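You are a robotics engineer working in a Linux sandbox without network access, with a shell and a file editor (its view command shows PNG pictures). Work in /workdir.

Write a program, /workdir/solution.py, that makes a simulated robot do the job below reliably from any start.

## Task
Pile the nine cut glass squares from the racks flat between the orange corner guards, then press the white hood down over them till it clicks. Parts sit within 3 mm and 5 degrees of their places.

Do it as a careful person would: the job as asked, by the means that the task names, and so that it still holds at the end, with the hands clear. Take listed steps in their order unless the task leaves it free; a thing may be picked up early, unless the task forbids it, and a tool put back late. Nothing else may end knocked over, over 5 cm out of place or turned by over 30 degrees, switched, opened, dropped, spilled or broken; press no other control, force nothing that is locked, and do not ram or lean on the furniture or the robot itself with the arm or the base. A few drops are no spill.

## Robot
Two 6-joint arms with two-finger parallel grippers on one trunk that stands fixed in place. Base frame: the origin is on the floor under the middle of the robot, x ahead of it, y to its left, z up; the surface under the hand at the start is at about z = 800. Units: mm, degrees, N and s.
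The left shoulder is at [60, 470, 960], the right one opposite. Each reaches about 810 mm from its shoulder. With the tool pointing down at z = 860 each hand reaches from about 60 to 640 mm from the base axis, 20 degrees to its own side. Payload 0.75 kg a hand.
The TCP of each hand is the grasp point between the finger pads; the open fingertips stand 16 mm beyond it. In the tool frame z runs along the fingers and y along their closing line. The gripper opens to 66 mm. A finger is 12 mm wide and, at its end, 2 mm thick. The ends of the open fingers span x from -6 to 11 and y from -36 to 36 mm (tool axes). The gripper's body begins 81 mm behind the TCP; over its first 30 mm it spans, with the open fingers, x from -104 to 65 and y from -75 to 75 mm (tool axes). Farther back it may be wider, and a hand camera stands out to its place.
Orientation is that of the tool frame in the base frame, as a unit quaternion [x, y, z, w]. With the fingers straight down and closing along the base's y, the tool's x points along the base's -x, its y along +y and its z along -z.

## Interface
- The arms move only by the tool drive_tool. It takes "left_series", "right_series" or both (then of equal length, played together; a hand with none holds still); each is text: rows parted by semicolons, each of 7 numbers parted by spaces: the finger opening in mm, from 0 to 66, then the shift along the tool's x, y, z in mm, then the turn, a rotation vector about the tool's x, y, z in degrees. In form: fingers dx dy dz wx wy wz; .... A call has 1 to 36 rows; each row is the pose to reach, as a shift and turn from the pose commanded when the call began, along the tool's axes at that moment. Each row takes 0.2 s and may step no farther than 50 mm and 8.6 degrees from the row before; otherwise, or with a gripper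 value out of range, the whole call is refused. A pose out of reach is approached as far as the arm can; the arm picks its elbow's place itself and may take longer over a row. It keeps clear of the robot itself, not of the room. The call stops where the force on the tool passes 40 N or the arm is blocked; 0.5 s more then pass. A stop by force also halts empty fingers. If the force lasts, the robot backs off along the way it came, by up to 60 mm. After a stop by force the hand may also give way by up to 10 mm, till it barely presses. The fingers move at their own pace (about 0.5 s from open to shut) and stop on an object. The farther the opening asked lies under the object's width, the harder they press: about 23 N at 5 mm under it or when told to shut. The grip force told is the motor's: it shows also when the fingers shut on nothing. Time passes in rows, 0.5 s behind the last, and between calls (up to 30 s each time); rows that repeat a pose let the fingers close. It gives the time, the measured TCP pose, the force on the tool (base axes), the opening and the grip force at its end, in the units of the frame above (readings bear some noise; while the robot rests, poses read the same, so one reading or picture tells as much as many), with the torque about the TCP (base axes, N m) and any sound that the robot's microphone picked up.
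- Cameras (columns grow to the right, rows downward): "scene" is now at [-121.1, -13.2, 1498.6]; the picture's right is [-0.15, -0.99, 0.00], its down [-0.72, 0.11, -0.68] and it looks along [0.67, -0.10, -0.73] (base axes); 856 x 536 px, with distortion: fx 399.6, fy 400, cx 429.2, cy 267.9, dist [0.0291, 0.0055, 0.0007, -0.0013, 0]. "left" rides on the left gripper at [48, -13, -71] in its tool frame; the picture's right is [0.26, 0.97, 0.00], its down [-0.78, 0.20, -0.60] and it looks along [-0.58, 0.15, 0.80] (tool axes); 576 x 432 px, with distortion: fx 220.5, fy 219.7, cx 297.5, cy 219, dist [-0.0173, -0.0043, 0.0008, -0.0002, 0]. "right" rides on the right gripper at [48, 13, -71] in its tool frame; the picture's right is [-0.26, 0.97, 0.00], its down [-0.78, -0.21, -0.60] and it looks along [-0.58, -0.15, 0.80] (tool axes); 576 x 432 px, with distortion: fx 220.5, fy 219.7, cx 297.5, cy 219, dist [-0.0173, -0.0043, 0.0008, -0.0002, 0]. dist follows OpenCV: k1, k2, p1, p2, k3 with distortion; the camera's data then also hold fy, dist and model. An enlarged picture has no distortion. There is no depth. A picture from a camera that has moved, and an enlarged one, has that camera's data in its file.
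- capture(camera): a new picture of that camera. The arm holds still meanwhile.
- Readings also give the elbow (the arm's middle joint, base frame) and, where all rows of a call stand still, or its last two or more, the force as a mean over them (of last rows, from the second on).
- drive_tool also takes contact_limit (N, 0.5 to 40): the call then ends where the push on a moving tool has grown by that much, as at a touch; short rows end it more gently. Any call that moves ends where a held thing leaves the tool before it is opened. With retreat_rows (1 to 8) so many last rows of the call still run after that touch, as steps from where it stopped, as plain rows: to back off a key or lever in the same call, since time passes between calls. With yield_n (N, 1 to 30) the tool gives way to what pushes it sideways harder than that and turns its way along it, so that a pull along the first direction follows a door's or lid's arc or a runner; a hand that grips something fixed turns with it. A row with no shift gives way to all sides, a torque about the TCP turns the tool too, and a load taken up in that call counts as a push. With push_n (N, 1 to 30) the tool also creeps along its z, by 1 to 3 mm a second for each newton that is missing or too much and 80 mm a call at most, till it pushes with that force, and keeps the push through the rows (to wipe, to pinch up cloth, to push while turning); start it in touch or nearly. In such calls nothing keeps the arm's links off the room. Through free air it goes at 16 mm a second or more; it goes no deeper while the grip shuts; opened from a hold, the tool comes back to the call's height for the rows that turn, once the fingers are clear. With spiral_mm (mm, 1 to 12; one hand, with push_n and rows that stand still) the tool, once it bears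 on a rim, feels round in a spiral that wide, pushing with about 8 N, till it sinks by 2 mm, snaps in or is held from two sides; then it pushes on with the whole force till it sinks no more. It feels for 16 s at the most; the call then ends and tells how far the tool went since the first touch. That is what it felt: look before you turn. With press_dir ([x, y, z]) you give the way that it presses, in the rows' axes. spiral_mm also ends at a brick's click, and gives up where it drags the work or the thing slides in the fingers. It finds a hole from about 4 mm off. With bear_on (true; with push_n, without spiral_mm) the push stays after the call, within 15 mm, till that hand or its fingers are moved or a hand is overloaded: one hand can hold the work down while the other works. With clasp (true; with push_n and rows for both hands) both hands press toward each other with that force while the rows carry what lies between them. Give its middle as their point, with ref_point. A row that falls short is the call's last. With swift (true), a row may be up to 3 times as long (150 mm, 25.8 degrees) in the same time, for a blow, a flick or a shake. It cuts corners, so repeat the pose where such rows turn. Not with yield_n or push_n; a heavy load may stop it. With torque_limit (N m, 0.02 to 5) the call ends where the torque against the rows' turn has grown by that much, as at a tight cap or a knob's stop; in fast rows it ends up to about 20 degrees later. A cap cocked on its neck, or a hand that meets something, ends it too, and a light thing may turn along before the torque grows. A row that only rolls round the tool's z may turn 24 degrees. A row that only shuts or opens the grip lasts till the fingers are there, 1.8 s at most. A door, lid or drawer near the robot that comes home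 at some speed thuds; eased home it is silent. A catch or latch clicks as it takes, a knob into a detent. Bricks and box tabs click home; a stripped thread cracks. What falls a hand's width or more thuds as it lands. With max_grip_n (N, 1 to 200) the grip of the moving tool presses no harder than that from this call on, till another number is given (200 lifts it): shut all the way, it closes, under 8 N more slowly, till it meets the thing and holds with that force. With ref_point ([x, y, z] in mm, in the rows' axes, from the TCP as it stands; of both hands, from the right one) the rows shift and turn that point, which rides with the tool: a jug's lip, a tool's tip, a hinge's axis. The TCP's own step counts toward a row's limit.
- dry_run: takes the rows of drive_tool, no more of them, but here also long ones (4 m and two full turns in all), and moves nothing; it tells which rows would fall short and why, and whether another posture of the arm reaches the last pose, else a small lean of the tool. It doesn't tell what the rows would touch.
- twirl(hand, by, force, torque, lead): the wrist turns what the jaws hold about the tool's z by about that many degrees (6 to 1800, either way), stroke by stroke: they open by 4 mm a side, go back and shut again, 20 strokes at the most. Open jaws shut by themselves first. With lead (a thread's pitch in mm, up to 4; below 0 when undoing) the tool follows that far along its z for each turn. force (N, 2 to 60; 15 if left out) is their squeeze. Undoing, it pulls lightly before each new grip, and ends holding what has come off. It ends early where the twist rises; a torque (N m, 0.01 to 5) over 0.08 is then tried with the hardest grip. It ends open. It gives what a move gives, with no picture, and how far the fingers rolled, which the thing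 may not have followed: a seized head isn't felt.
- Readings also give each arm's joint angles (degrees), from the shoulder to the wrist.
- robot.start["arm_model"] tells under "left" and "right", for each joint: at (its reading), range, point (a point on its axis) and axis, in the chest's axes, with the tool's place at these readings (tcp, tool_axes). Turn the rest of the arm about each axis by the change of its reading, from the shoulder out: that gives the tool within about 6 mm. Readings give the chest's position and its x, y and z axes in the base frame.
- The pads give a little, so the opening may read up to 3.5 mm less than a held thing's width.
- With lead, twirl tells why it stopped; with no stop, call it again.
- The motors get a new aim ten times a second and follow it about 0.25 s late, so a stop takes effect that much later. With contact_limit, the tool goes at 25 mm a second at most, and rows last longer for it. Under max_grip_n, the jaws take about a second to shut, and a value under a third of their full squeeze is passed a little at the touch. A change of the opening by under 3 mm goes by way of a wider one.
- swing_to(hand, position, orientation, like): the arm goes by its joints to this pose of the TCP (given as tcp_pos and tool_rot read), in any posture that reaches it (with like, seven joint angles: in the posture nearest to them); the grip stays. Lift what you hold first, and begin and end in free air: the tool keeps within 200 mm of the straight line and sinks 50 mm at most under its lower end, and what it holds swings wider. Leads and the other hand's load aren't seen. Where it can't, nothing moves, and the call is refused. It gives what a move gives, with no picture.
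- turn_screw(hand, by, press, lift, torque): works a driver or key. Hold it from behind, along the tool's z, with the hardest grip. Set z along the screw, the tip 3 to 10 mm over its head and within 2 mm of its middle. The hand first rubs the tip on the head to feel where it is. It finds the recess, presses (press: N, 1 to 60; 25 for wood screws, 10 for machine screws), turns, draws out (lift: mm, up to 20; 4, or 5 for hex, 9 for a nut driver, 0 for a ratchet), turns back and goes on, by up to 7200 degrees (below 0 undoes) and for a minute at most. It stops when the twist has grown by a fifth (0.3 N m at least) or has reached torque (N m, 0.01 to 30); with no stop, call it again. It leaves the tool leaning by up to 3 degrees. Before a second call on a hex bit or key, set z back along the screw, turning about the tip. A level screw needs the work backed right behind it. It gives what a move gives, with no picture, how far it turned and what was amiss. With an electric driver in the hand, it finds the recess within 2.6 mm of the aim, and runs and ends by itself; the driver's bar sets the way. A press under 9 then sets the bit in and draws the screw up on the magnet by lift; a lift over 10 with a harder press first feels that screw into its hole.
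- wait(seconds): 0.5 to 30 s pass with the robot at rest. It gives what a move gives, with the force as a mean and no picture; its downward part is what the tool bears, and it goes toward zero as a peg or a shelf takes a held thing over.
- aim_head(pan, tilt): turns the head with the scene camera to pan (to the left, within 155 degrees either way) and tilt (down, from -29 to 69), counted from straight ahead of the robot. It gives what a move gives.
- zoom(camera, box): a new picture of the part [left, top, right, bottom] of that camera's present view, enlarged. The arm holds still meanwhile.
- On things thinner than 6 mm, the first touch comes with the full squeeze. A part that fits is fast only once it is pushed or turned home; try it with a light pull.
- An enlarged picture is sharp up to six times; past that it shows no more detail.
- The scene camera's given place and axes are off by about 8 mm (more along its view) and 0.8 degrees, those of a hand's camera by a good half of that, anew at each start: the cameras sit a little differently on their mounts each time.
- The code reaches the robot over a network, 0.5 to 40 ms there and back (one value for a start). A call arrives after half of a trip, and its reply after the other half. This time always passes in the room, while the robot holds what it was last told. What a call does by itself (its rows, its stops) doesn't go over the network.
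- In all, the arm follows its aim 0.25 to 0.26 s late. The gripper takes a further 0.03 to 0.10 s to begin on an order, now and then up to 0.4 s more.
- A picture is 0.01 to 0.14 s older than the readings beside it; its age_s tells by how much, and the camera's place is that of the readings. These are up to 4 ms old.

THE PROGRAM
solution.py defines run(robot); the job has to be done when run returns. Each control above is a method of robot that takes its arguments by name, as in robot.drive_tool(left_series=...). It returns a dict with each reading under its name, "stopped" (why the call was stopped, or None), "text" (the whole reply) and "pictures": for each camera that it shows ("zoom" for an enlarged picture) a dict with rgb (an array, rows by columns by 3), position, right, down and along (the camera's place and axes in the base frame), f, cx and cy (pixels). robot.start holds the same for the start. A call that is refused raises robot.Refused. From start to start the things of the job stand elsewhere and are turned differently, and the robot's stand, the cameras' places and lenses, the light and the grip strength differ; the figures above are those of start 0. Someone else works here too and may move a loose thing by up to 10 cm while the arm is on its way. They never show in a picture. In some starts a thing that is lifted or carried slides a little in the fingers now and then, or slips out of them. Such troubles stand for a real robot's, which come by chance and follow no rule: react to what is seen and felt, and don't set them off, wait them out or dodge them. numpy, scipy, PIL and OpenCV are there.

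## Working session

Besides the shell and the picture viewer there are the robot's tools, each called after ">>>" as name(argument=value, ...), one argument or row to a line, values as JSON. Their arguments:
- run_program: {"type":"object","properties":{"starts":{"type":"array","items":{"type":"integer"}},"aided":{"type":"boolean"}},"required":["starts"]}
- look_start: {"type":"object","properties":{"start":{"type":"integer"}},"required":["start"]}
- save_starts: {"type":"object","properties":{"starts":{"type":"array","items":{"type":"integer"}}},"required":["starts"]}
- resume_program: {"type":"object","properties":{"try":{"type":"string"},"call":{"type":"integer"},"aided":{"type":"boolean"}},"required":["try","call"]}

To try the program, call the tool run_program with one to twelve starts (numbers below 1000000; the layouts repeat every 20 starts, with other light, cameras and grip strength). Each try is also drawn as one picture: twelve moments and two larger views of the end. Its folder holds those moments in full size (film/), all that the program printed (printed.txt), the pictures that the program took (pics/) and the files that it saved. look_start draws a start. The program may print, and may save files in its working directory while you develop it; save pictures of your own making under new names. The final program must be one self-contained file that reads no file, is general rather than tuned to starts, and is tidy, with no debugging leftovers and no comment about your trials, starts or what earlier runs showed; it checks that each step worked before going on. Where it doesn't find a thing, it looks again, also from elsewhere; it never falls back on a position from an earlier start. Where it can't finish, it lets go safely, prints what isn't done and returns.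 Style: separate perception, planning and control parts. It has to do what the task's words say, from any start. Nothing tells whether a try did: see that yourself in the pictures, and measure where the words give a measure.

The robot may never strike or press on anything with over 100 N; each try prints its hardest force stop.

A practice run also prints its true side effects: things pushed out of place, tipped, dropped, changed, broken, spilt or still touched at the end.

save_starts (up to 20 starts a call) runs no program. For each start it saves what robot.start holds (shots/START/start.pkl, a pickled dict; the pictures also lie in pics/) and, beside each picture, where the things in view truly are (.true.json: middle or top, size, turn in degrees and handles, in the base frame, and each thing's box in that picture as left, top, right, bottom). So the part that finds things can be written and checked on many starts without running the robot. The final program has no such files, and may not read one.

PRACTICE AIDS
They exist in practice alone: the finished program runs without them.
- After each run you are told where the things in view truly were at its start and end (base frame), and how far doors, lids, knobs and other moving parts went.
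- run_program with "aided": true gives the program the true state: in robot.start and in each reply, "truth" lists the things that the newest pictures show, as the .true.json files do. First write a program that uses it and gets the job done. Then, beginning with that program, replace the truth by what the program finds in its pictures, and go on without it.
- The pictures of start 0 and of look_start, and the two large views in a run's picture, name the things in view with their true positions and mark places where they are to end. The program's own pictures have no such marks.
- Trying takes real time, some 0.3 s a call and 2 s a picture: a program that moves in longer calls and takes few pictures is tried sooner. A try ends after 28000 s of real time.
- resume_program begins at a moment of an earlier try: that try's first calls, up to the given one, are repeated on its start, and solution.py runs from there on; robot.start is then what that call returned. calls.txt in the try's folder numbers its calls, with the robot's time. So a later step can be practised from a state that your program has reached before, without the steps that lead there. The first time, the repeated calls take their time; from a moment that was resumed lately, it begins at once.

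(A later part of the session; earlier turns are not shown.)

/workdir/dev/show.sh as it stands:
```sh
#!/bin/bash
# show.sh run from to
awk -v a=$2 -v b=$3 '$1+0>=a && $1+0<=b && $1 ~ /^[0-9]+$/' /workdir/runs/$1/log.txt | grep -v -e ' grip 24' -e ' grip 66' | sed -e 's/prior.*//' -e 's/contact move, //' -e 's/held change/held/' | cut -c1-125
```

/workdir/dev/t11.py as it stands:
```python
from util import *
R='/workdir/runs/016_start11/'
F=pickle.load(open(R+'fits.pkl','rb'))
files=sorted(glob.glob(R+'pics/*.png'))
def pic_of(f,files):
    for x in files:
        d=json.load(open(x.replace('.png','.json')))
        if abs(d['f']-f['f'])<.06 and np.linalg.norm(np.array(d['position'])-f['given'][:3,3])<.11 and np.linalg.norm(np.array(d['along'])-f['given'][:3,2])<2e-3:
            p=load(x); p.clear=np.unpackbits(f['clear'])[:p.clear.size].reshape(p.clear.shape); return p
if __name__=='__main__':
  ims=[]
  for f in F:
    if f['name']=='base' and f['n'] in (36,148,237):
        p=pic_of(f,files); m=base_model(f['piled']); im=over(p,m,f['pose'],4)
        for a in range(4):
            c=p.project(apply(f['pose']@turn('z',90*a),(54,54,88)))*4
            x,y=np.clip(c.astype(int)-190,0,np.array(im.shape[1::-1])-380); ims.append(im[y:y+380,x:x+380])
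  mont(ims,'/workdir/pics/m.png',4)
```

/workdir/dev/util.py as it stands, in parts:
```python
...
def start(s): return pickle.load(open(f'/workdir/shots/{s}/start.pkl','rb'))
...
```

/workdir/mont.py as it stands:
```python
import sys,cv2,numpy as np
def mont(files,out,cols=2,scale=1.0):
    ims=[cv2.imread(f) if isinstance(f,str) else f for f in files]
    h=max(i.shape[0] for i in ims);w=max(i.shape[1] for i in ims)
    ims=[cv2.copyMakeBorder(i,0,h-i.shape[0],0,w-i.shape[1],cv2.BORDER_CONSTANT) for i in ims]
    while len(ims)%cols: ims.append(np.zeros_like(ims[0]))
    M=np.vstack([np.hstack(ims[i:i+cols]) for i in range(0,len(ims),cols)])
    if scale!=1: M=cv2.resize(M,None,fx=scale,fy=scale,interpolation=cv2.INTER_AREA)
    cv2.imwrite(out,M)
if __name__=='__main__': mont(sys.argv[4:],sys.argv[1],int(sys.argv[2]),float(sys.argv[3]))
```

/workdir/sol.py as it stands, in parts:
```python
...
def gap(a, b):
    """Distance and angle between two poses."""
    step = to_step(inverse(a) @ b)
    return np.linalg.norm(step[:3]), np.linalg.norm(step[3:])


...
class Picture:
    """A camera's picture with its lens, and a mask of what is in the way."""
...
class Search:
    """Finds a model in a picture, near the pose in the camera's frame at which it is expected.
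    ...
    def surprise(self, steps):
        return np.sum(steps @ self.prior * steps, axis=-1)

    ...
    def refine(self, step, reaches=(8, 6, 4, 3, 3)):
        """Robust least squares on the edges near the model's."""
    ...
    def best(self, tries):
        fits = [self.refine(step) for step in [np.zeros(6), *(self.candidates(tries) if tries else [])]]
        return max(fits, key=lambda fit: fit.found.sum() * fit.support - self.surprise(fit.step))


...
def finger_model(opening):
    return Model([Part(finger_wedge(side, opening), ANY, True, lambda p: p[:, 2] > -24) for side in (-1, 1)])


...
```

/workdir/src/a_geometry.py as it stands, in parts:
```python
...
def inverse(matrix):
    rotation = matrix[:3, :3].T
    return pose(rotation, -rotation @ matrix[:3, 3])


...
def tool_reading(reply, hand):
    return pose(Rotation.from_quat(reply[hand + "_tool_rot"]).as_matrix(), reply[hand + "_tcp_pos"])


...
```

View /workdir/pics/m.png

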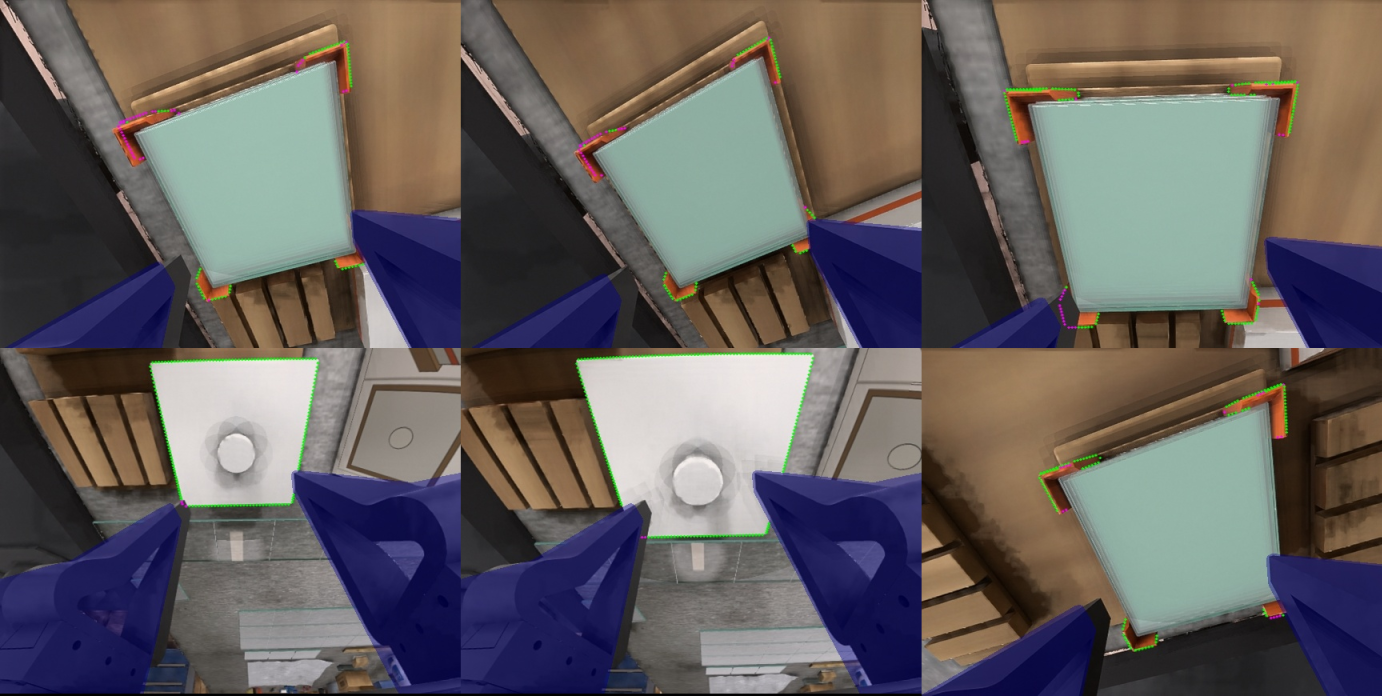

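```bash
cd /workdir && grep -h finger runs/026_start54/log.txt; echo; for r in runs/022_* runs/026_*; do echo $r $(grep finger $r/log.txt | sed -e 's/.*sup //' -e 's/ prior.*//' | tr '\n' '|'); done; cd runs/026_start54; ls | head -12; ls pics | head -12; python3 ../../mont.py ../../pics/m.png 2 1.2 o002_finger.jpg o004_finger.jpg pics/000_right.png pics/005_right.png
```

```text
0 finger [4.5 -0.2 -3.0 -0.4 -0.1 0.4] sup 0.99/165 z2 3 prior [4.4 4.1 4.7 0.5 0.5 0.5] 0.4s
2 finger [0.0 0.1 -0.0 -0.1 -0.0 0.1] sup 0.98/165 z2 0 prior [0.4 0.5 0.7 0.4 0.4 0.3] 0.3s
2 finger [2.4 -1.5 -5.7 0.4 0.2 -1.0] sup 0.87/167 z2 7 prior [4.4 4.1 4.7 0.5 0.5 0.5] 1.1s
4 finger [0.1 -0.1 -0.1 0.0 0.1 -0.3] sup 0.85/168 z2 1 prior [0.5 0.5 0.8 0.4 0.4 0.3] 0.2s
305 SAID Setback: the fingers do not get round the knob.
333 SAID Setback: the fingers do not get round the knob.
387 SAID Setback: the fingers do not get round the knob.

runs/022_start20 0.94/139 z2 2|0.98/139 z2 0|0.97/166 z2 1|0.95/166 z2 0|
runs/022_start21 1.00/142 z2 2|1.00/141 z2 0|0.94/151 z2 3|0.93/151 z2 0|
runs/022_start23 0.98/155 z2 1|0.99/155 z2 0|0.99/140 z2 3|0.96/140 z2 0|
runs/022_start24 0.99/145 z2 1|0.99/146 z2 0|0.93/124 z2 7|0.98/124 z2 0|
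runs/022_start25 0.97/194 z2 7|1.00/194 z2 0|0.97/165 z2 3|0.99/165 z2 0|
runs/022_start27 0.99/161 z2 1|0.96/161 z2 0|0.93/140 z2 1|0.98/139 z2 0|
runs/022_start30 0.99/148 z2 1|0.99/148 z2 0|0.98/168 z2 2|0.98/168 z2 0|
runs/022_start32 0.99/163 z2 3|0.99/163 z2 0|0.97/159 z2 2|0.96/159 z2 0|
runs/022_start33 0.99/142 z2 2|0.99/142 z2 0|0.97/136 z2 2|0.94/136 z2 0|
runs/022_start35 0.99/186 z2 7|0.99/186 z2 0|0.88/137 z2 1|0.91/136 z2 0|
runs/022_start36 0.99/181 z2 3|0.98/181 z2 0|0.97/146 z2 2|0.98/146 z2 0|
runs/022_start39 0.99/163 z2 3|1.00/163 z2 0|0.96/142 z2 1|0.96/142 z2 0|
runs/026_start27 0.99/161 z2 1|0.97/161 z2 0|0.93/140 z2 1|0.98/139 z2 0|
runs/026_start39 0.99/163 z2 3|1.00/163 z2 0|0.96/142 z2 1|0.96/142 z2 0|
runs/026_start42 0.98/162 z2 2|0.99/162 z2 0|0.97/174 z2 3|0.98/174 z2 0|
runs/026_start43 1.00/130 z2 4|1.00/130 z2 0|0.96/140 z2 1|0.94/140 z2 0|
runs/026_start46 0.97/122 z2 9|1.00/122 z2 0|0.97/153 z2 2|0.97/153 z2 0|
runs/026_start48 0.98/161 z2 1|0.99/161 z2 0|0.86/138 z2 2|0.89/137 z2 0|
runs/026_start49 0.98/200 z2 8|0.98/200 z2 0|0.94/154 z2 1|0.96/154 z2 0|
runs/026_start50 0.99/136 z2 1|0.99/136 z2 0|0.94/144 z2 1|0.96/144 z2 0|
runs/026_start51 0.99/156 z2 2|1.00/156 z2 0|0.97/161 z2 1|0.98/161 z2 0|
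runs/026_start54 0.99/165 z2 3|0.98/165 z2 0|0.87/167 z2 7|0.85/168 z2 1|305 SAID Setback: the fingers do not get round the knob.|333 SAID Setback: the fingers do not get round the knob.|387 SAID Setback: the fingers do not get round the knob.|
runs/026_start57 0.99/147 z2 1|0.99/147 z2 0|0.88/145 z2 1|0.93/144 z2 0|
runs/026_start58 1.00/141 z2 1|1.00/144 z2 0|0.98/163 z2 1|0.98/163 z2 0|
calls.txt
film
film.png
fits.pkl
log.txt
moves.pkl
o000_finger.jpg
o002_finger.jpg
o004_finger.jpg
o007_rack.jpg
o008_base.jpg
o009_hood.jpg
000_left.json
000_left.png
000_right.json
000_right.png
000_scene.json
000_scene.png
002_left.json
002_left.png
005_right.json
005_right.png
007_scene.json
007_scene.png
```

View /workdir/pics/m.png

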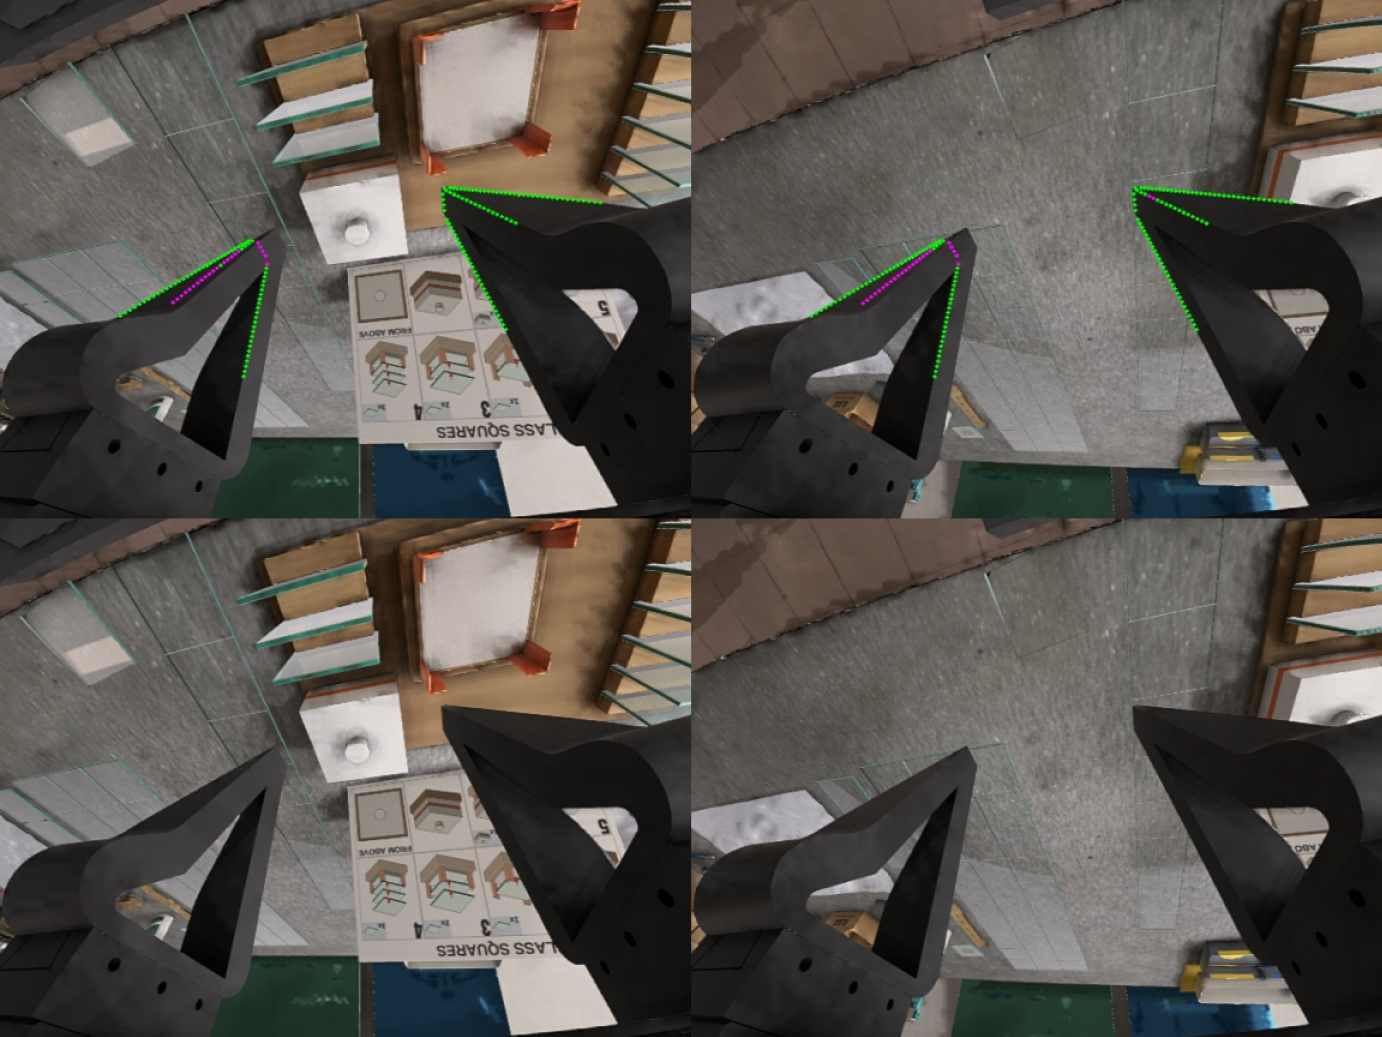

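>>> save_starts(
  starts=[54,48,57,35,60,61,62,63,64,65,66,67,68,69,70,71,72,73,74,75],
)

```text
shots/54: start.pkl, pics/000_scene.true.json, pics/000_right.true.json, pics/000_left.true.json
shots/48: start.pkl, pics/000_scene.true.json, pics/000_right.true.json, pics/000_left.true.json
shots/57: start.pkl, pics/000_scene.true.json, pics/000_right.true.json, pics/000_left.true.json
shots/35: start.pkl, pics/000_scene.true.json, pics/000_right.true.json, pics/000_left.true.json
shots/60: start.pkl, pics/000_scene.true.json, pics/000_right.true.json, pics/000_left.true.json
shots/61: start.pkl, pics/000_scene.true.json, pics/000_right.true.json, pics/000_left.true.json
shots/62: start.pkl, pics/000_scene.true.json, pics/000_right.true.json, pics/000_left.true.json
shots/63: start.pkl, pics/000_scene.true.json, pics/000_right.true.json, pics/000_left.true.json
shots/64: start.pkl, pics/000_scene.true.json, pics/000_right.true.json, pics/000_left.true.json
shots/65: start.pkl, pics/000_scene.true.json, pics/000_right.true.json, pics/000_left.true.json
shots/66: start.pkl, pics/000_scene.true.json, pics/000_right.true.json, pics/000_left.true.json
shots/67: start.pkl, pics/000_scene.true.json, pics/000_right.true.json, pics/000_left.true.json
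shots/68: start.pkl, pics/000_scene.true.json, pics/000_right.true.json, pics/000_left.true.json
shots/69: start.pkl, pics/000_scene.true.json, pics/000_right.true.json, pics/000_left.true.json
shots/70: start.pkl, pics/000_scene.true.json, pics/000_right.true.json, pics/000_left.true.json
shots/71: start.pkl, pics/000_scene.true.json, pics/000_right.true.json, pics/000_left.true.json
shots/72: start.pkl, pics/000_scene.true.json, pics/000_right.true.json, pics/000_left.true.json
shots/73: start.pkl, pics/000_scene.true.json, pics/000_right.true.json, pics/000_left.true.json
shots/74: start.pkl, pics/000_scene.true.json, pics/000_right.true.json, pics/000_left.true.json
shots/75: start.pkl, pics/000_scene.true.json, pics/000_right.true.json, pics/000_left.true.json
```

>>> save_starts(
  starts=[76,77,78,79,80,81,82,83,84,85,86,87,88,89,90,91,92,93,94,95],
)

```text
shots/76: start.pkl, pics/000_scene.true.json, pics/000_right.true.json, pics/000_left.true.json
shots/77: start.pkl, pics/000_scene.true.json, pics/000_right.true.json, pics/000_left.true.json
shots/78: start.pkl, pics/000_scene.true.json, pics/000_right.true.json, pics/000_left.true.json
shots/79: start.pkl, pics/000_scene.true.json, pics/000_right.true.json, pics/000_left.true.json
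shots/80: start.pkl, pics/000_scene.true.json, pics/000_right.true.json, pics/000_left.true.json
shots/81: start.pkl, pics/000_scene.true.json, pics/000_right.true.json, pics/000_left.true.json
shots/82: start.pkl, pics/000_scene.true.json, pics/000_right.true.json, pics/000_left.true.json
shots/83: start.pkl, pics/000_scene.true.json, pics/000_right.true.json, pics/000_left.true.json
shots/84: start.pkl, pics/000_scene.true.json, pics/000_right.true.json, pics/000_left.true.json
shots/85: start.pkl, pics/000_scene.true.json, pics/000_right.true.json, pics/000_left.true.json
shots/86: start.pkl, pics/000_scene.true.json, pics/000_right.true.json, pics/000_left.true.json
shots/87: start.pkl, pics/000_scene.true.json, pics/000_right.true.json, pics/000_left.true.json
shots/88: start.pkl, pics/000_scene.true.json, pics/000_right.true.json, pics/000_left.true.json
shots/89: start.pkl, pics/000_scene.true.json, pics/000_right.true.json, pics/000_left.true.json
shots/90: start.pkl, pics/000_scene.true.json, pics/000_right.true.json, pics/000_left.true.json
shots/91: start.pkl, pics/000_scene.true.json, pics/000_right.true.json, pics/000_left.true.json
shots/92: start.pkl, pics/000_scene.true.json, pics/000_right.true.json, pics/000_left.true.json
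shots/93: start.pkl, pics/000_scene.true.json, pics/000_right.true.json, pics/000_left.true.json
shots/94: start.pkl, pics/000_scene.true.json, pics/000_right.true.json, pics/000_left.true.json
shots/95: start.pkl, pics/000_scene.true.json, pics/000_right.true.json, pics/000_left.true.json
```

```bash
cd /workdir/dev && cat > t28.py <<'P'
from util import *
S=sorted(int(d) for d in os.listdir('/workdir/shots'))
bad=[]; allsteps=[]; sups=[]
for s in S:
    st=start(s)
    for h in('left','right'):
        p=Picture(st['pictures'][h]); given=inverse(tool_reading(st,h))@p.pose
        doubt=np.diag(np.square([4.4,4.1,4.7,.5,.5,.5]))
        F=[Search(p,finger_model(st[h+'_opening']),inverse(given),doubt).best(k) for k in (2,6,12,40)]
        ref=F[-1]; d=[gap(f.pose,ref.pose)[0] for f in F]
        allsteps.append(ref.step); sups.append(ref.support)
        if max(d)>1 or ref.support<0.9: print(s,h,['%.2f/%d d%.1f'%(f.support,f.sought.sum(),x) for f,x in zip(F,d)],ref.step,flush=True)
print(np.mean(allsteps,0),np.std(allsteps,0),np.abs(allsteps).max(0),np.sort(sups)[:10])
P
time timeout 575 python3 t28.py
```

```text
0 right ['0.85/158 d0.0', '0.85/158 d0.0', '0.85/158 d0.0', '0.85/158 d0.0'] [ 0.36 -4.3  -3.49  0.05  0.1   0.11]
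5 right ['0.78/177 d14.2', '0.84/134 d0.0', '0.84/134 d0.0', '0.84/134 d0.0'] [-3.62 -0.79  5.02  0.06 -0.04  0.04]
8 right ['0.87/146 d0.0', '0.87/146 d0.0', '0.87/146 d0.0', '0.87/146 d0.0'] [-2.99 -2.96 -0.27 -0.08 -0.3   0.21]
14 left ['0.84/150 d9.0', '0.84/150 d9.0', '0.99/128 d0.0', '0.99/128 d0.0'] [-9.68 -1.08  9.24 -0.1  -0.12  0.08]
35 right ['0.88/137 d0.0', '0.88/137 d0.0', '0.88/137 d0.0', '0.88/137 d0.0'] [-2.88  0.13  3.93  0.25 -0.18 -0.03]
real	9m35.011s
user	4m42.502s
sys	5m4.321s
```

```bash
cd /workdir/dev && export OMP_NUM_THREADS=1 OPENBLAS_NUM_THREADS=1 && cat > t29.py <<'P'
from util import *
cv2.setNumThreads(1)
for s,h in((54,'right'),(14,'left'),(5,'right'),(48,'right'),(0,'right')):
    st=start(s); p=Picture(st['pictures'][h]); given=inverse(tool_reading(st,h))@p.pose
    doubt=np.diag(np.square([4.4,4.1,4.7,.5,.5,.5])); S=Search(p,finger_model(st[h+'_opening']),inverse(given),doubt)
    t=time.time(); F=[S.refine(np.r_[x,y,z,0,0,0]) for x in(-8,-4,0,4,8) for y in(-8,-4,0,4,8) for z in(-9,-3,3,9)]; t=time.time()-t
    F.sort(key=lambda f:-f.support); T=[]
    for f in F:
        if all(np.linalg.norm(f.step[:3]-g.step[:3])>1.5 for g in T): T.append(f)
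    print(s,h,'%.1fs'%t)
    for f in T[:4]: print('   %.2f/%d score %.0f n=%d'%(f.support,f.sought.sum(),f.found.sum()*f.support-S.surprise(f.step),sum(np.linalg.norm(f.step[:3]-g.step[:3])<1.5 for g in F)),f.step)
P
time python3 t29.py; cat refit.py
```

```text
54 right 1.5s
   0.99/130 score 125 n=6 [-2.19  0.93  7.41  0.04  0.1   0.13]
   0.86/168 score 116 n=6 [ 2.42 -1.49 -5.72  0.42  0.22 -1.05]
   0.83/155 score 102 n=5 [ 0.19  3.88 -0.12 -0.32  0.12  0.99]
   0.72/164 score 84 n=3 [ 2.49 -1.14 -3.87  0.1   0.11  0.01]
14 left 1.7s
   0.99/128 score 117 n=3 [-9.68 -1.08  9.24 -0.1  -0.12  0.08]
   0.84/150 score 98 n=6 [-6.84 -3.98  1.24  0.41 -0.09 -0.94]
   0.83/161 score 101 n=2 [-5.18  1.04 -2.04 -0.67  0.08  1.11]
   0.73/152 score 80 n=3 [-5.15  0.86  0.35 -0.03 -0.08 -0.05]
5 right 1.6s
   0.84/134 score 93 n=7 [-3.62 -0.8   5.02  0.06 -0.04  0.04]
   0.78/177 score 97 n=3 [ 1.21 -3.22 -8.11  0.51 -0.04 -1.25]
   0.78/158 score 91 n=3 [-1.24  2.09 -2.07 -0.42  0.05  0.87]
   0.74/123 score 60 n=2 [-5.11 -2.67  9.39  0.26 -0.07 -0.5 ]
48 right 1.5s
   0.86/138 score 99 n=7 [-0.59  3.15  5.4   0.17  0.15 -0.21]
   0.83/167 score 110 n=3 [ 2.02  6.23 -2.74 -0.15  0.23  0.71]
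   0.76/180 score 92 n=3 [ 3.6   0.32 -6.9   0.49  0.32 -1.46]
   0.69/215 score 91 n=2 [  5.73   3.38 -13.76   0.19   0.36  -0.51]
0 right 1.6s
   0.85/158 score 114 n=9 [ 0.36 -4.3  -3.49  0.05  0.1   0.11]
   0.81/183 score 111 n=3 [ 2.11 -1.6  -9.14 -0.34  0.02  0.95]
   0.79/141 score 85 n=3 [-1.07 -6.42  1.03  0.35  0.13 -0.46]
   0.64/130 score 47 n=2 [-3.44 -8.67  4.9  -0.01  0.07  0.06]
from t11 import *
R='/workdir/runs/%s/'%sys.argv[1]; F=pickle.load(open(R+'fits.pkl','rb')); files=sorted(glob.glob(R+'pics/*.png')); ims=[]
for f in F:
    if f['name']=='base' and (len(sys.argv)<3 or str(f['n']) in sys.argv[2:]):
        p=pic_of(f,files); S=Search(p,base_model(f['piled']),f['pose'],spread(5,5,5,2,2,2)); g=S.best(3)
        print(f['n'],'f %.0f'%f['f'],'sup %.2f -> %.2f/%d'%(f['support'],g.support,g.sought.sum()),g.step.round(1),np.sqrt(np.diag(g.doubt)).round(1)); ims.append(draw(S,g)[:432,:576])
mont(ims[:6],'/workdir/pics/m.png',3,.9)
real	0m8.742s
user	0m8.515s
sys	0m0.153s
```

```bash
cd /workdir && dev/show.sh 026_start49 166 180; head -4 runs/026_start49/log.txt; tail -8 runs/026_start49/log.txt; cd runs/026_start49; ls o1[6-9]* o2*; python3 ../../mont.py ../../pics/m.png 3 0.8 o17[5-9]_pane.jpg o182_base.jpg o185_base.jpg o185_pane.jpg o201_pane.jpg
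```

```text
166 hood [0.0 -0.0 0.0 -0.0 -0.0 -0.0] sup 0.92/435 z2 0 
166 PICK 5 left ((-116.0, -200.0), 0, -30, 70) 13.1s
168 rack [2.1 -0.7 2.3 -0.2 -0.2 0.0] sup 0.92/187 z2 4 
170 rack [0.1 0.6 0.9 -0.0 0.1 -0.0] sup 0.97/240 z2 1 
172 settle 1 moves, miss 0.9
175 settle 3 moves, miss 0.8
176 pane [-0.3 -0.4 -1.8 -0.1 0.4 -0.0] sup 0.94/163 z2 1 
177 grip 0 4.3
178 pane [0.1 -0.3 0.0 0.7 -0.0 -0.2] sup 0.95/125 z2 1 
179 LAY Lay(side=270, flip=180, tilt=66)
0 finger [6.4 -4.2 -10.8 -0.0 0.1 0.4] sup 0.98/200 z2 8 prior [4.4 4.1 4.7 0.5 0.5 0.5] 1.7s
2 finger [-0.0 0.0 -0.0 0.1 -0.0 0.1] sup 0.98/200 z2 0 prior [0.4 0.5 0.7 0.4 0.3 0.3] 0.5s
2 finger [0.9 1.0 0.3 0.2 -0.0 -0.5] sup 0.94/154 z2 1 prior [4.4 4.1 4.7 0.5 0.5 0.5] 0.9s
4 finger [0.0 -0.0 -0.0 0.0 -0.0 -0.1] sup 0.96/154 z2 0 prior [0.5 0.5 0.7 0.4 0.4 0.3] 0.8s
('scene', 'mount') [3.4 -1.8 10.6 0.2 0.4 0.4]
('left', 'mount') [1.6 -0.8 13.0 -0.1 0.4 -0.2]
('left', 'joints') [0.3 0.2 -0.2 -1.0 -1.9 2.2]
('right', 'mount') [-0.5 1.2 0.4 0.1 -0.2 0.5]
('right', 'joints') [0.0 0.0 0.0 0.0 0.0 0.0]
board [497.3 136.8 0.0 -0.0 -0.0 -1.9]
base [579.3 160.9 -0.0 -0.0 0.0 26.6]
hood [559.7 -33.0 1.5 -0.1 -0.2 -16.9]
o165_base.jpg
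o165_pile.jpg
o166_hood.jpg
o168_rack.jpg
o170_rack.jpg
o176_pane.jpg
o178_pane.jpg
o181_pane.jpg
o182_base.jpg
o185_base.jpg
o185_pane.jpg
o201_pane.jpg
o203_pane.jpg
o205_pane.jpg
```

View /workdir/pics/m.png

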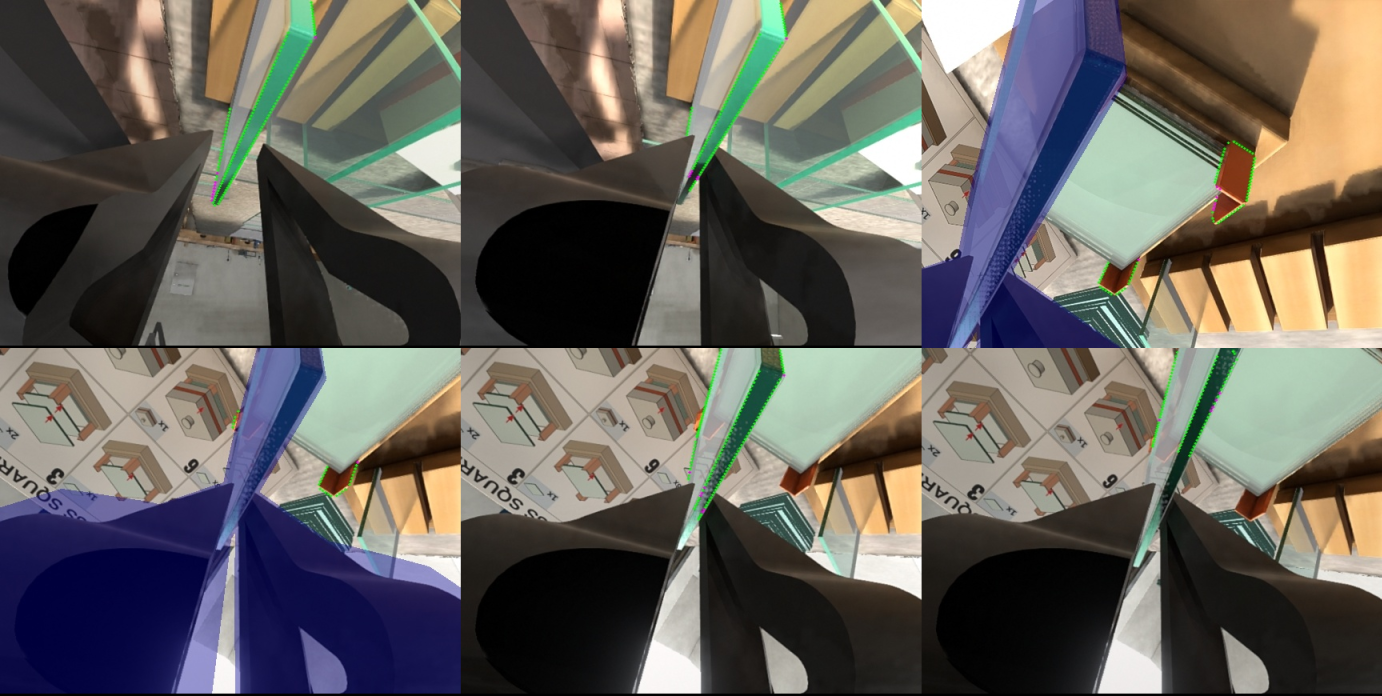

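```bash
cd /workdir && export OMP_NUM_THREADS=1 OPENBLAS_NUM_THREADS=1; cat dev/t24.py; python3 dev/t24.py 026; python3 dev/brief.py 026_start{39,27,43,50,58,46,48,51,57,42} | cut -c1-210
```

```text
import re,sys,glob,numpy as np
np.set_printoptions(precision=1,suppress=True,linewidth=170)
num=lambda s:[float(x) for x in re.search(r'\[([^\]]*)\]',s).group(1).split()]
A=[];H=[]
for d in sorted(glob.glob('/workdir/runs/%s_*'%sys.argv[1])):
    L=open(d+'/log.txt').read().split('\n'); R={}; key=None
    for i,l in enumerate(L):
        if ' PICK ' in l: w=l.split(); key=w[3][0]+re.search(r'\), (\d+)',l).group(1)
        if ' COVER Cover' in l or ' COVER (' in l: key='hood'
        if 'TRUE-' in l and i+3<len(L) and ' base ' in L[i+2] and L[i+2].split()[0]==l.split()[0] and 'contact' in L[i+3]: R.setdefault(key,[]).append(num(l)); (H if key=='hood' else A).append(num(l))
    print(d[-7:],*['%s x%d %s'%(k,len(v),np.mean(v,0)) for k,v in R.items()])
for X in (A,H): X=np.array(X); print(len(X),X.mean(0),X.std(0),np.abs(X).max(0))
start27 r180 x3 [0.6 0.6 0.2] l0 x6 [ 0.8  1.8 -1.2] hood x1 [ 0.1  2.7 -1. ]
start39 r180 x3 [-0.1  1.9 -0.7] l0 x5 [ 0.7 -0.8 -1.5] l180 x1 [-1.2  1.6  1.6] hood x1 [-1.   1.4 -2. ]
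start42 l0 x4 [ 1.9 -1.1 -0.6] r180 x3 [-1.5 -1.4 -1.2] l180 x2 [-0.7 -2.9  1.7] hood x1 [-0.7  0.9 -1.3]
start43 l0 x4 [ 0.3 -0.4 -0.8] l180 x5 [-1.7 -0.5 -0.1] hood x1 [-1.5 -0.5 -0.4]
start46 l0 x5 [ 1.9  0.3 -1.4] l180 x1 [ 0.1 -1.8 -0.9] r180 x3 [-0.7  0.1 -2.6] hood x1 [ 0.2 -0.5 -1.4]
start48 l0 x5 [ 3.4 -3.  -2.8] l180 x1 [ 0.  -2.7 -1.7] r180 x2 [ 0.1 -1.2  0.4] r0 x1 [-0.5  1.  -1.6] hood x1 [ 1.3  1.  -0.4]
start49 l0 x6 [ 1.8 -0.6 -1.8]
start50 l0 x3 [ 1.1 -2.1 -1.3] l180 x3 [-0.7 -1.1 -0.5] r180 x1 [ 1.2  1.2 -1.8] r0 x2 [ 0.2  0.7 -0.7] hood x1 [ 0.1 -0.2 -2.2]
start51 l0 x6 [ 1.1 -1.2 -0.5] r180 x3 [-0.7  0.1 -1.8] hood x1 [ 0.8  0.8 -1.2]
start54 l0 x4 [ 0.6  0.1 -1.5] l180 x2 [ 0.3 -0.3 -0.5] r180 x3 [-0.7  0.5 -3.3]
start57 l0 x5 [ 2.6  0.2 -0.7] l180 x1 [ 2.8 -3.  -0.1] r180 x3 [-0.4 -1.8 -2.3] hood x1 [ 0.7  1.8 -0.7]
start58 r180 x3 [ 2.   0.1 -2.5] l0 x6 [ 3.  -1.7  0.6] hood x1 [ 0.   0.7 -1.2]
105 [ 0.8 -0.5 -1.1] [1.5 1.4 1.2] [4.2 3.8 4.1]
10 [ 0.   0.8 -1.2] [0.8 1.  0.6] [1.5 2.7 2.2]
== 026_start39

9 #0 r -116,-200,180,0,0 L0,180,60 -2 1 (1,3,4) (0,3,5) -1 pile(0.8,0.99/127)
38 #1 r -80,-200,180,0,0 L0,180,60 -1 1 4 6 1 pile(-0.1,0.98/127)
68 #2 r -44,-200,180,0,0 L0,180,60 79:pane?0.59/130 79:HELD[0, 0, 7, 0, 0, 0] -2 0 3 4 5 2 pile(1.0,0.98/129)
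97 #3 l -90,200,0,-15,0 L0,0,32 -1 3 2 4 -1 pile(1.0,0.98/131)
128 #4 l -54,200,0,-15,0 L0,0,26 4 -1 2 2 5 pile(0.5,0.98/133)
155 #5 l -18,200,0,-15,0 L0,0,26 166:HELD[-1, 0, 5, 0, 0, 0] 0 3 (-3,-1,1) 2 3 -0 pile(-0.5,0.98/135)
186 #6 l 18,200,0,-15,0 L270,180,52 200:base[1, 3] (3,2,9) -2 8 -5 -1 1 2 3 3 pile(0.0,0.97/137)
226 #7 l 54,200,180,0,70 L270,180,45 0 1 3 2 3 0 pile(0.5,0.99/139)
257 #8 l 90,200,0,-30,70 L0,0,60 1 5 0 (-2,-3,2) 3 4 pile(1.1,0.99/141) C C240,30,0 1 0 <312 drive_tool heard snap> 5 -0 -1 <317 Done: the panes lie flat between the guards and the hood has >
== 026_start27

9 #0 r -116,-200,180,0,0 L90,180,60 -2 2 4 6 -2 pile(1.0,0.95/146)
41 #1 r -80,-200,180,0,0 L90,180,60 -1 1 4 6 2 pile(0.8,0.91/148)
69 #2 r -44,-200,180,0,0 L90,180,60 -1 1 4 4 5 1 pile(0.8,0.93/148)
99 #3 l -90,200,0,15,0 L0,0,60 114:base[3, 2] 1 1 3 5 0 pile(1.6,0.93/148)
130 #4 l -54,200,0,15,0 L0,0,60 -1 1 3 5 -2 pile(1.0,0.96/149)
161 #5 l -18,200,0,0,0 L0,0,60 -0 2 4 6 1 pile(1.6,0.96/151)
190 #6 l 18,200,0,0,0 L0,0,60 2 1 3 5 2 pile(1.4,0.94/152)
221 #7 l 54,200,0,0,70 L0,0,60 -1 1 3 4 1 pile(1.5,0.96/156)
248 #8 l 90,200,0,-15,70 L0,0,60 259:HELD[0, 0, 7, 0, 0, 0] -1 0 3 5 2 pile(1.1,0.95/158) C C300,30,0 289:HELD[-8, 8, -3, 6, 6, 0] 1 1 5 <297 drive_tool heard snap> 11 -0 -1 <302 Done: the panes lie flat betwee
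== 026_start43

9 #0 l -90,200,0,0,0 L0,0,66 -0 1 3 4 0 pile(0.7,0.75/154)
39 #1 l -54,200,180,0,0 L0,180,60 52:base[-1, 5] 0 1 2 4 1 pile(0.4,0.75/154)
68 #2 l -18,200,180,0,0 L0,180,60 -1 0 1 0 pile(0.4,0.84/156)
94 #3 l 18,200,180,0,0 L0,180,60 0 0 2 2 1 pile(1.5,0.94/156)
124 #4 l 54,200,180,0,0 L0,180,60 -1 1 2 1 pile(0.6,0.91/156)
150 #5 l 90,200,180,0,0 L0,180,60 1 -0 2 2 1 pile(1.2,0.92/158)
177 #6 l -116,-200,0,-30,0 L90,0,60 192:base[3, -1] -1 0 1 -1 pile(0.9,0.93/160)
206 #7 l -80,-200,0,-30,70 L90,0,60 0 0 1 0 pile(0.9,0.94/163)
231 #8 l -44,-200,0,-30,70 L90,0,60 -0 -1 -0 (-1,-3,1) -1 pile(0.8,0.87/178) C150,50,90 C165,50,90 2 1 <280 drive_tool heard snap> 4 -0 -1 <285 Done: the panes lie flat between the guards and the hood has >
== 026_start50

9 #0 l -90,200,0,0,0 L0,0,52 -2 2 3 5 1 pile(1.3,0.98/130)
38 #1 l -54,200,0,0,0 L0,0,52 1 2 3 5 -0 pile(0.4,0.99/131)
66 #2 l -18,200,0,0,70 L0,0,52 0 1 3 5 -1 pile(0.4,0.99/135)
99 #3 l 18,200,180,15,70 L0,180,60 114:base[1, 5] 119:base?0.64/25 -1 2 2 4 0 pile(1.1,0.99/136)
131 #4 l 54,200,180,15,70 L0,180,60 -3 0 2 4 0 pile(1.0,0.99/141)
163 #5 r -116,-200,180,0,0 L90,180,60 179:HELD[0, 0, 4, -1, 0, 0] 180:base[9, 0] -1 1 2 -1 pile(-0.3,0.97/143)
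195 #6 r -80,-200,0,0,0 L90,0,60 207:HELD[0, 0, 4, 0, 0, 0] 208:base[4, 0] -0 1 2 1 0 pile(0.2,0.99/144)
227 #7 r -44,-200,0,0,0 L90,0,60 1 1 2 2 2 pile(0.1,0.98/147)
253 #8 l 90,200,180,30,70 L0,180,72 -0 2 1 2 4 2 pile(0.7,0.98/150) C C135,15,90 2 0 <304 drive_tool heard snap> 5 0 -4 <310 Done: the panes lie flat between the guards and the hood has >
== 026_start58

9 #0 r -116,-200,180,-15,0 L0,180,45 1 3 4 5 2 pile(0.9,1.00/111)
39 #1 r -80,-200,180,-15,0 L0,180,45 1 2 4 5 -0 pile(0.9,0.99/111)
66 #2 r -44,-200,180,-15,0 L0,180,45 -1 2 3 5 1 pile(0.9,0.98/111)
93 #3 l -90,200,0,0,0 L0,0,26 108:base[-2, -5] -0 1 1 2 pile(-0.3,1.00/111)
129 #4 l -54,200,0,0,70 L0,0,26 -1 1 1 2 pile(-0.5,0.99/113)
156 #5 l -18,200,0,-15,70 L0,0,32 -1 3 1 0 pile(0.8,0.97/113)
184 #6 l 18,200,0,-15,70 L0,0,32 -2 0 2 -0 pile(-0.4,0.91/113)
212 #7 l 54,200,0,-15,70 L0,0,32 -1 1 1 2 pile(0.5,0.83/114)
237 #8 l 90,200,0,-30,70 L0,0,45 1 0 0 2 3 2 pile(0.5,0.91/115) C C15,-60,0 2 1 <289 drive_tool heard snap> 4 0 -1 <294 Done: the panes lie flat between the guards and the hood has >
== 026_start46

9 #0 l -90,200,0,15,0 L270,0,60 1 1 4 6 -0 pile(-0.5,0.96/127)
41 #1 l -54,200,0,15,0 L270,0,60 0 2 4 5 -1 pile(0.6,0.98/127)
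70 #2 l -18,200,0,15,0 L270,0,60 -1 3 4 6 -3 pile(1.0,0.97/128)
97 #3 l 18,200,0,15,70 L270,0,60 -5 1 4 6 -4 pile(-0.4,0.97/131)
127 #4 l 54,200,0,0,0 L270,0,52 0 2 3 5 2 pile(-0.1,0.98/131)
154 #5 l 90,200,180,0,70 L270,180,52 168:base[3, 0] 1 1 3 5 -0 pile(0.8,0.97/135)
184 #6 r -116,-200,180,0,0 L0,180,60 -1 2 3 4 0 pile(1.2,0.98/136)
214 #7 r -80,-200,180,0,0 L0,180,60 0 2 2 4 2 pile(0.6,0.98/139)
240 #8 r -44,-200,180,0,0 L0,180,60 1 2 0 3 4 1 pile(1.4,0.98/142) C C240,15,0 2 -1 <289 drive_tool heard snap> 4 0 1 <294 Done: the panes lie flat between the guards and the hood has >
== 026_start48

9 #0 l -90,200,0,0,0 L0,0,60 26:base?0.65/62 -1 2 (-2,-4,2) (-2,-3,3) -0 pile(1.3,0.99/121)
38 #1 l -54,200,0,0,0 L0,0,60 -2 3 3 4 -1 pile(1.3,0.96/123)
67 #2 l -18,200,0,0,0 L0,0,60 -0 3 2 3 3 pile(1.1,0.97/124)
96 #3 l 18,200,0,0,0 L0,0,60 10 -1 0 4 2 4 2 pile(0.2,0.98/126)
130 #4 l 54,200,0,0,70 L0,0,60 146:base?0.64/47 -0 3 2 3 0 pile(1.1,0.98/128)
158 #5 l 90,200,180,15,70 L0,180,60 -0 2 3 4 2 pile(2.2,0.93/130)
191 #6 r -116,-200,180,-15,0 L0,180,60 207:base?0.60/232 -0 -1 -0 -0 pile(1.5,0.98/133)
222 #7 r -80,-200,180,-15,0 224:rack?0.65/166 L0,180,60 -1 -0 2 2 -2 pile(1.4,0.97/136)
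250 #8 r -44,-200,0,0,0 L90,0,60 263:base[-5, -1] 270:base?0.64/39 -1 3 3 2 3 1 pile(1.0,0.97/137) C C315,15,0 4 0 4 <304 drive_tool heard snap> 10 0 0 <309 Done: the panes lie flat between the guards and the h
== 026_start51

9 #0 l -90,200,0,0,0 L0,0,60 22:HELD[0, 0, 8, 0, 0, 0] -1 0 1 3 5 -0 pile(1.0,0.98/126)
40 #1 l -54,200,0,0,0 L0,0,60 -1 0 3 5 1 pile(0.7,0.98/127)
70 #2 l -18,200,0,0,0 L0,0,60 -0 1 3 4 1 pile(1.1,0.98/128)
97 #3 l 18,200,0,0,0 L0,0,60 110:HELD[0, 0, 8, 1, 0, 0] -1 2 1 3 4 1 pile(0.9,0.98/129)
128 #4 l 54,200,0,0,0 L0,0,60 -1 1 2 4 1 pile(1.0,0.99/130)
158 #5 l 90,200,0,0,0 L0,0,60 -1 2 3 4 2 pile(0.9,0.98/133)
185 #6 r -116,-200,180,15,0 L90,180,60 -0 1 3 4 3 pile(1.1,0.98/135)
220 #7 r -80,-200,180,15,0 L90,180,60 -2 1 2 3 2 pile(0.3,0.97/138)
246 #8 r -44,-200,180,15,70 L90,180,60 -0 2 -1 2 2 -1 pile(1.5,0.99/139) C285,-50,0 C135,40,90 2 0 <292 drive_tool heard snap> 4 0 -4 <298 Done: the panes lie flat between the guards and the hood has >
== 026_start57

9 #0 l -90,200,0,0,0 L0,0,60 22:HELD[0, 0, 8, 0, 0, 0] -1 1 2 4 5 0 pile(1.2,0.78/147)
42 #1 l -54,200,180,0,0 L0,0,60 -1 2 3 4 -0 pile(0.5,0.77/147)
73 #2 l -18,200,0,0,0 L0,0,60 85:HELD[0, 0, 7, 0, 0, 0] -0 1 2 3 4 -0 pile(1.5,0.96/148)
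103 #3 l 18,200,0,0,0 L0,0,60 -1 1 3 5 0 pile(0.2,0.93/149)
133 #4 l 54,200,0,0,0 L0,0,60 145:HELD[0, 0, 6, 0, 0, 0] 1 -0 3 3 4 -1 pile(1.4,0.98/149)
163 #5 l 90,200,0,0,70 L0,0,60 0 1 3 5 2 pile(0.1,0.95/151)
190 #6 r -116,-200,180,0,0 L90,180,60 0 2 2 4 1 pile(1.5,0.97/155)
221 #7 r -80,-200,180,0,0 L90,180,60 -1 1 3 4 -1 pile(1.5,0.96/157)
248 #8 r -44,-200,180,0,0 L90,180,60 259:HELD[-1, 0, 5, 0, 0, 0] 0 1 2 3 2 pile(1.4,0.88/171) C C315,30,0 0 -0 <297 drive_tool heard snap> 4 -0 -0 <302 Done: the panes lie flat between the guards and the hood h
== 026_start42

9 #0 l -90,200,0,0,0 L0,0,38 -3 2 4 5 0 pile(0.8,0.98/119)
41 #1 l -54,200,0,0,0 L0,0,38 -2 -0 3 4 2 pile(-0.8,0.98/120)
72 #2 l -18,200,0,0,70 L0,0,38 1 3 3 4 3 pile(-1.0,0.99/120)
104 #3 r -116,-200,180,-15,0 L0,180,60 0 2 5 6 3 pile(0.8,0.98/122)
135 #4 r -80,-200,180,0,0 L90,180,66 1 0 3 5 0 pile(1.2,0.94/124)
162 #5 r -44,-200,180,0,0 L90,180,60 -1 0 4 5 1 pile(1.3,0.94/126)
194 #6 l 18,200,180,15,70 L0,0,32 -2 -3 2 4 2 pile(-1.5,0.98/127)
227 #7 l 54,200,180,15,70 L0,0,32 1 -0 2 4 -0 pile(-1.4,0.96/129)
255 #8 l 90,200,0,-30,70 L0,0,52 -1 0 -6 (-3,-2,2) 2 -6 pile(0.4,0.97/131) C C345,-15,90 2 2 <304 drive_tool heard snap> 4 -0 -2 <309 Done: the panes lie flat between the guards and the hood has >
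```

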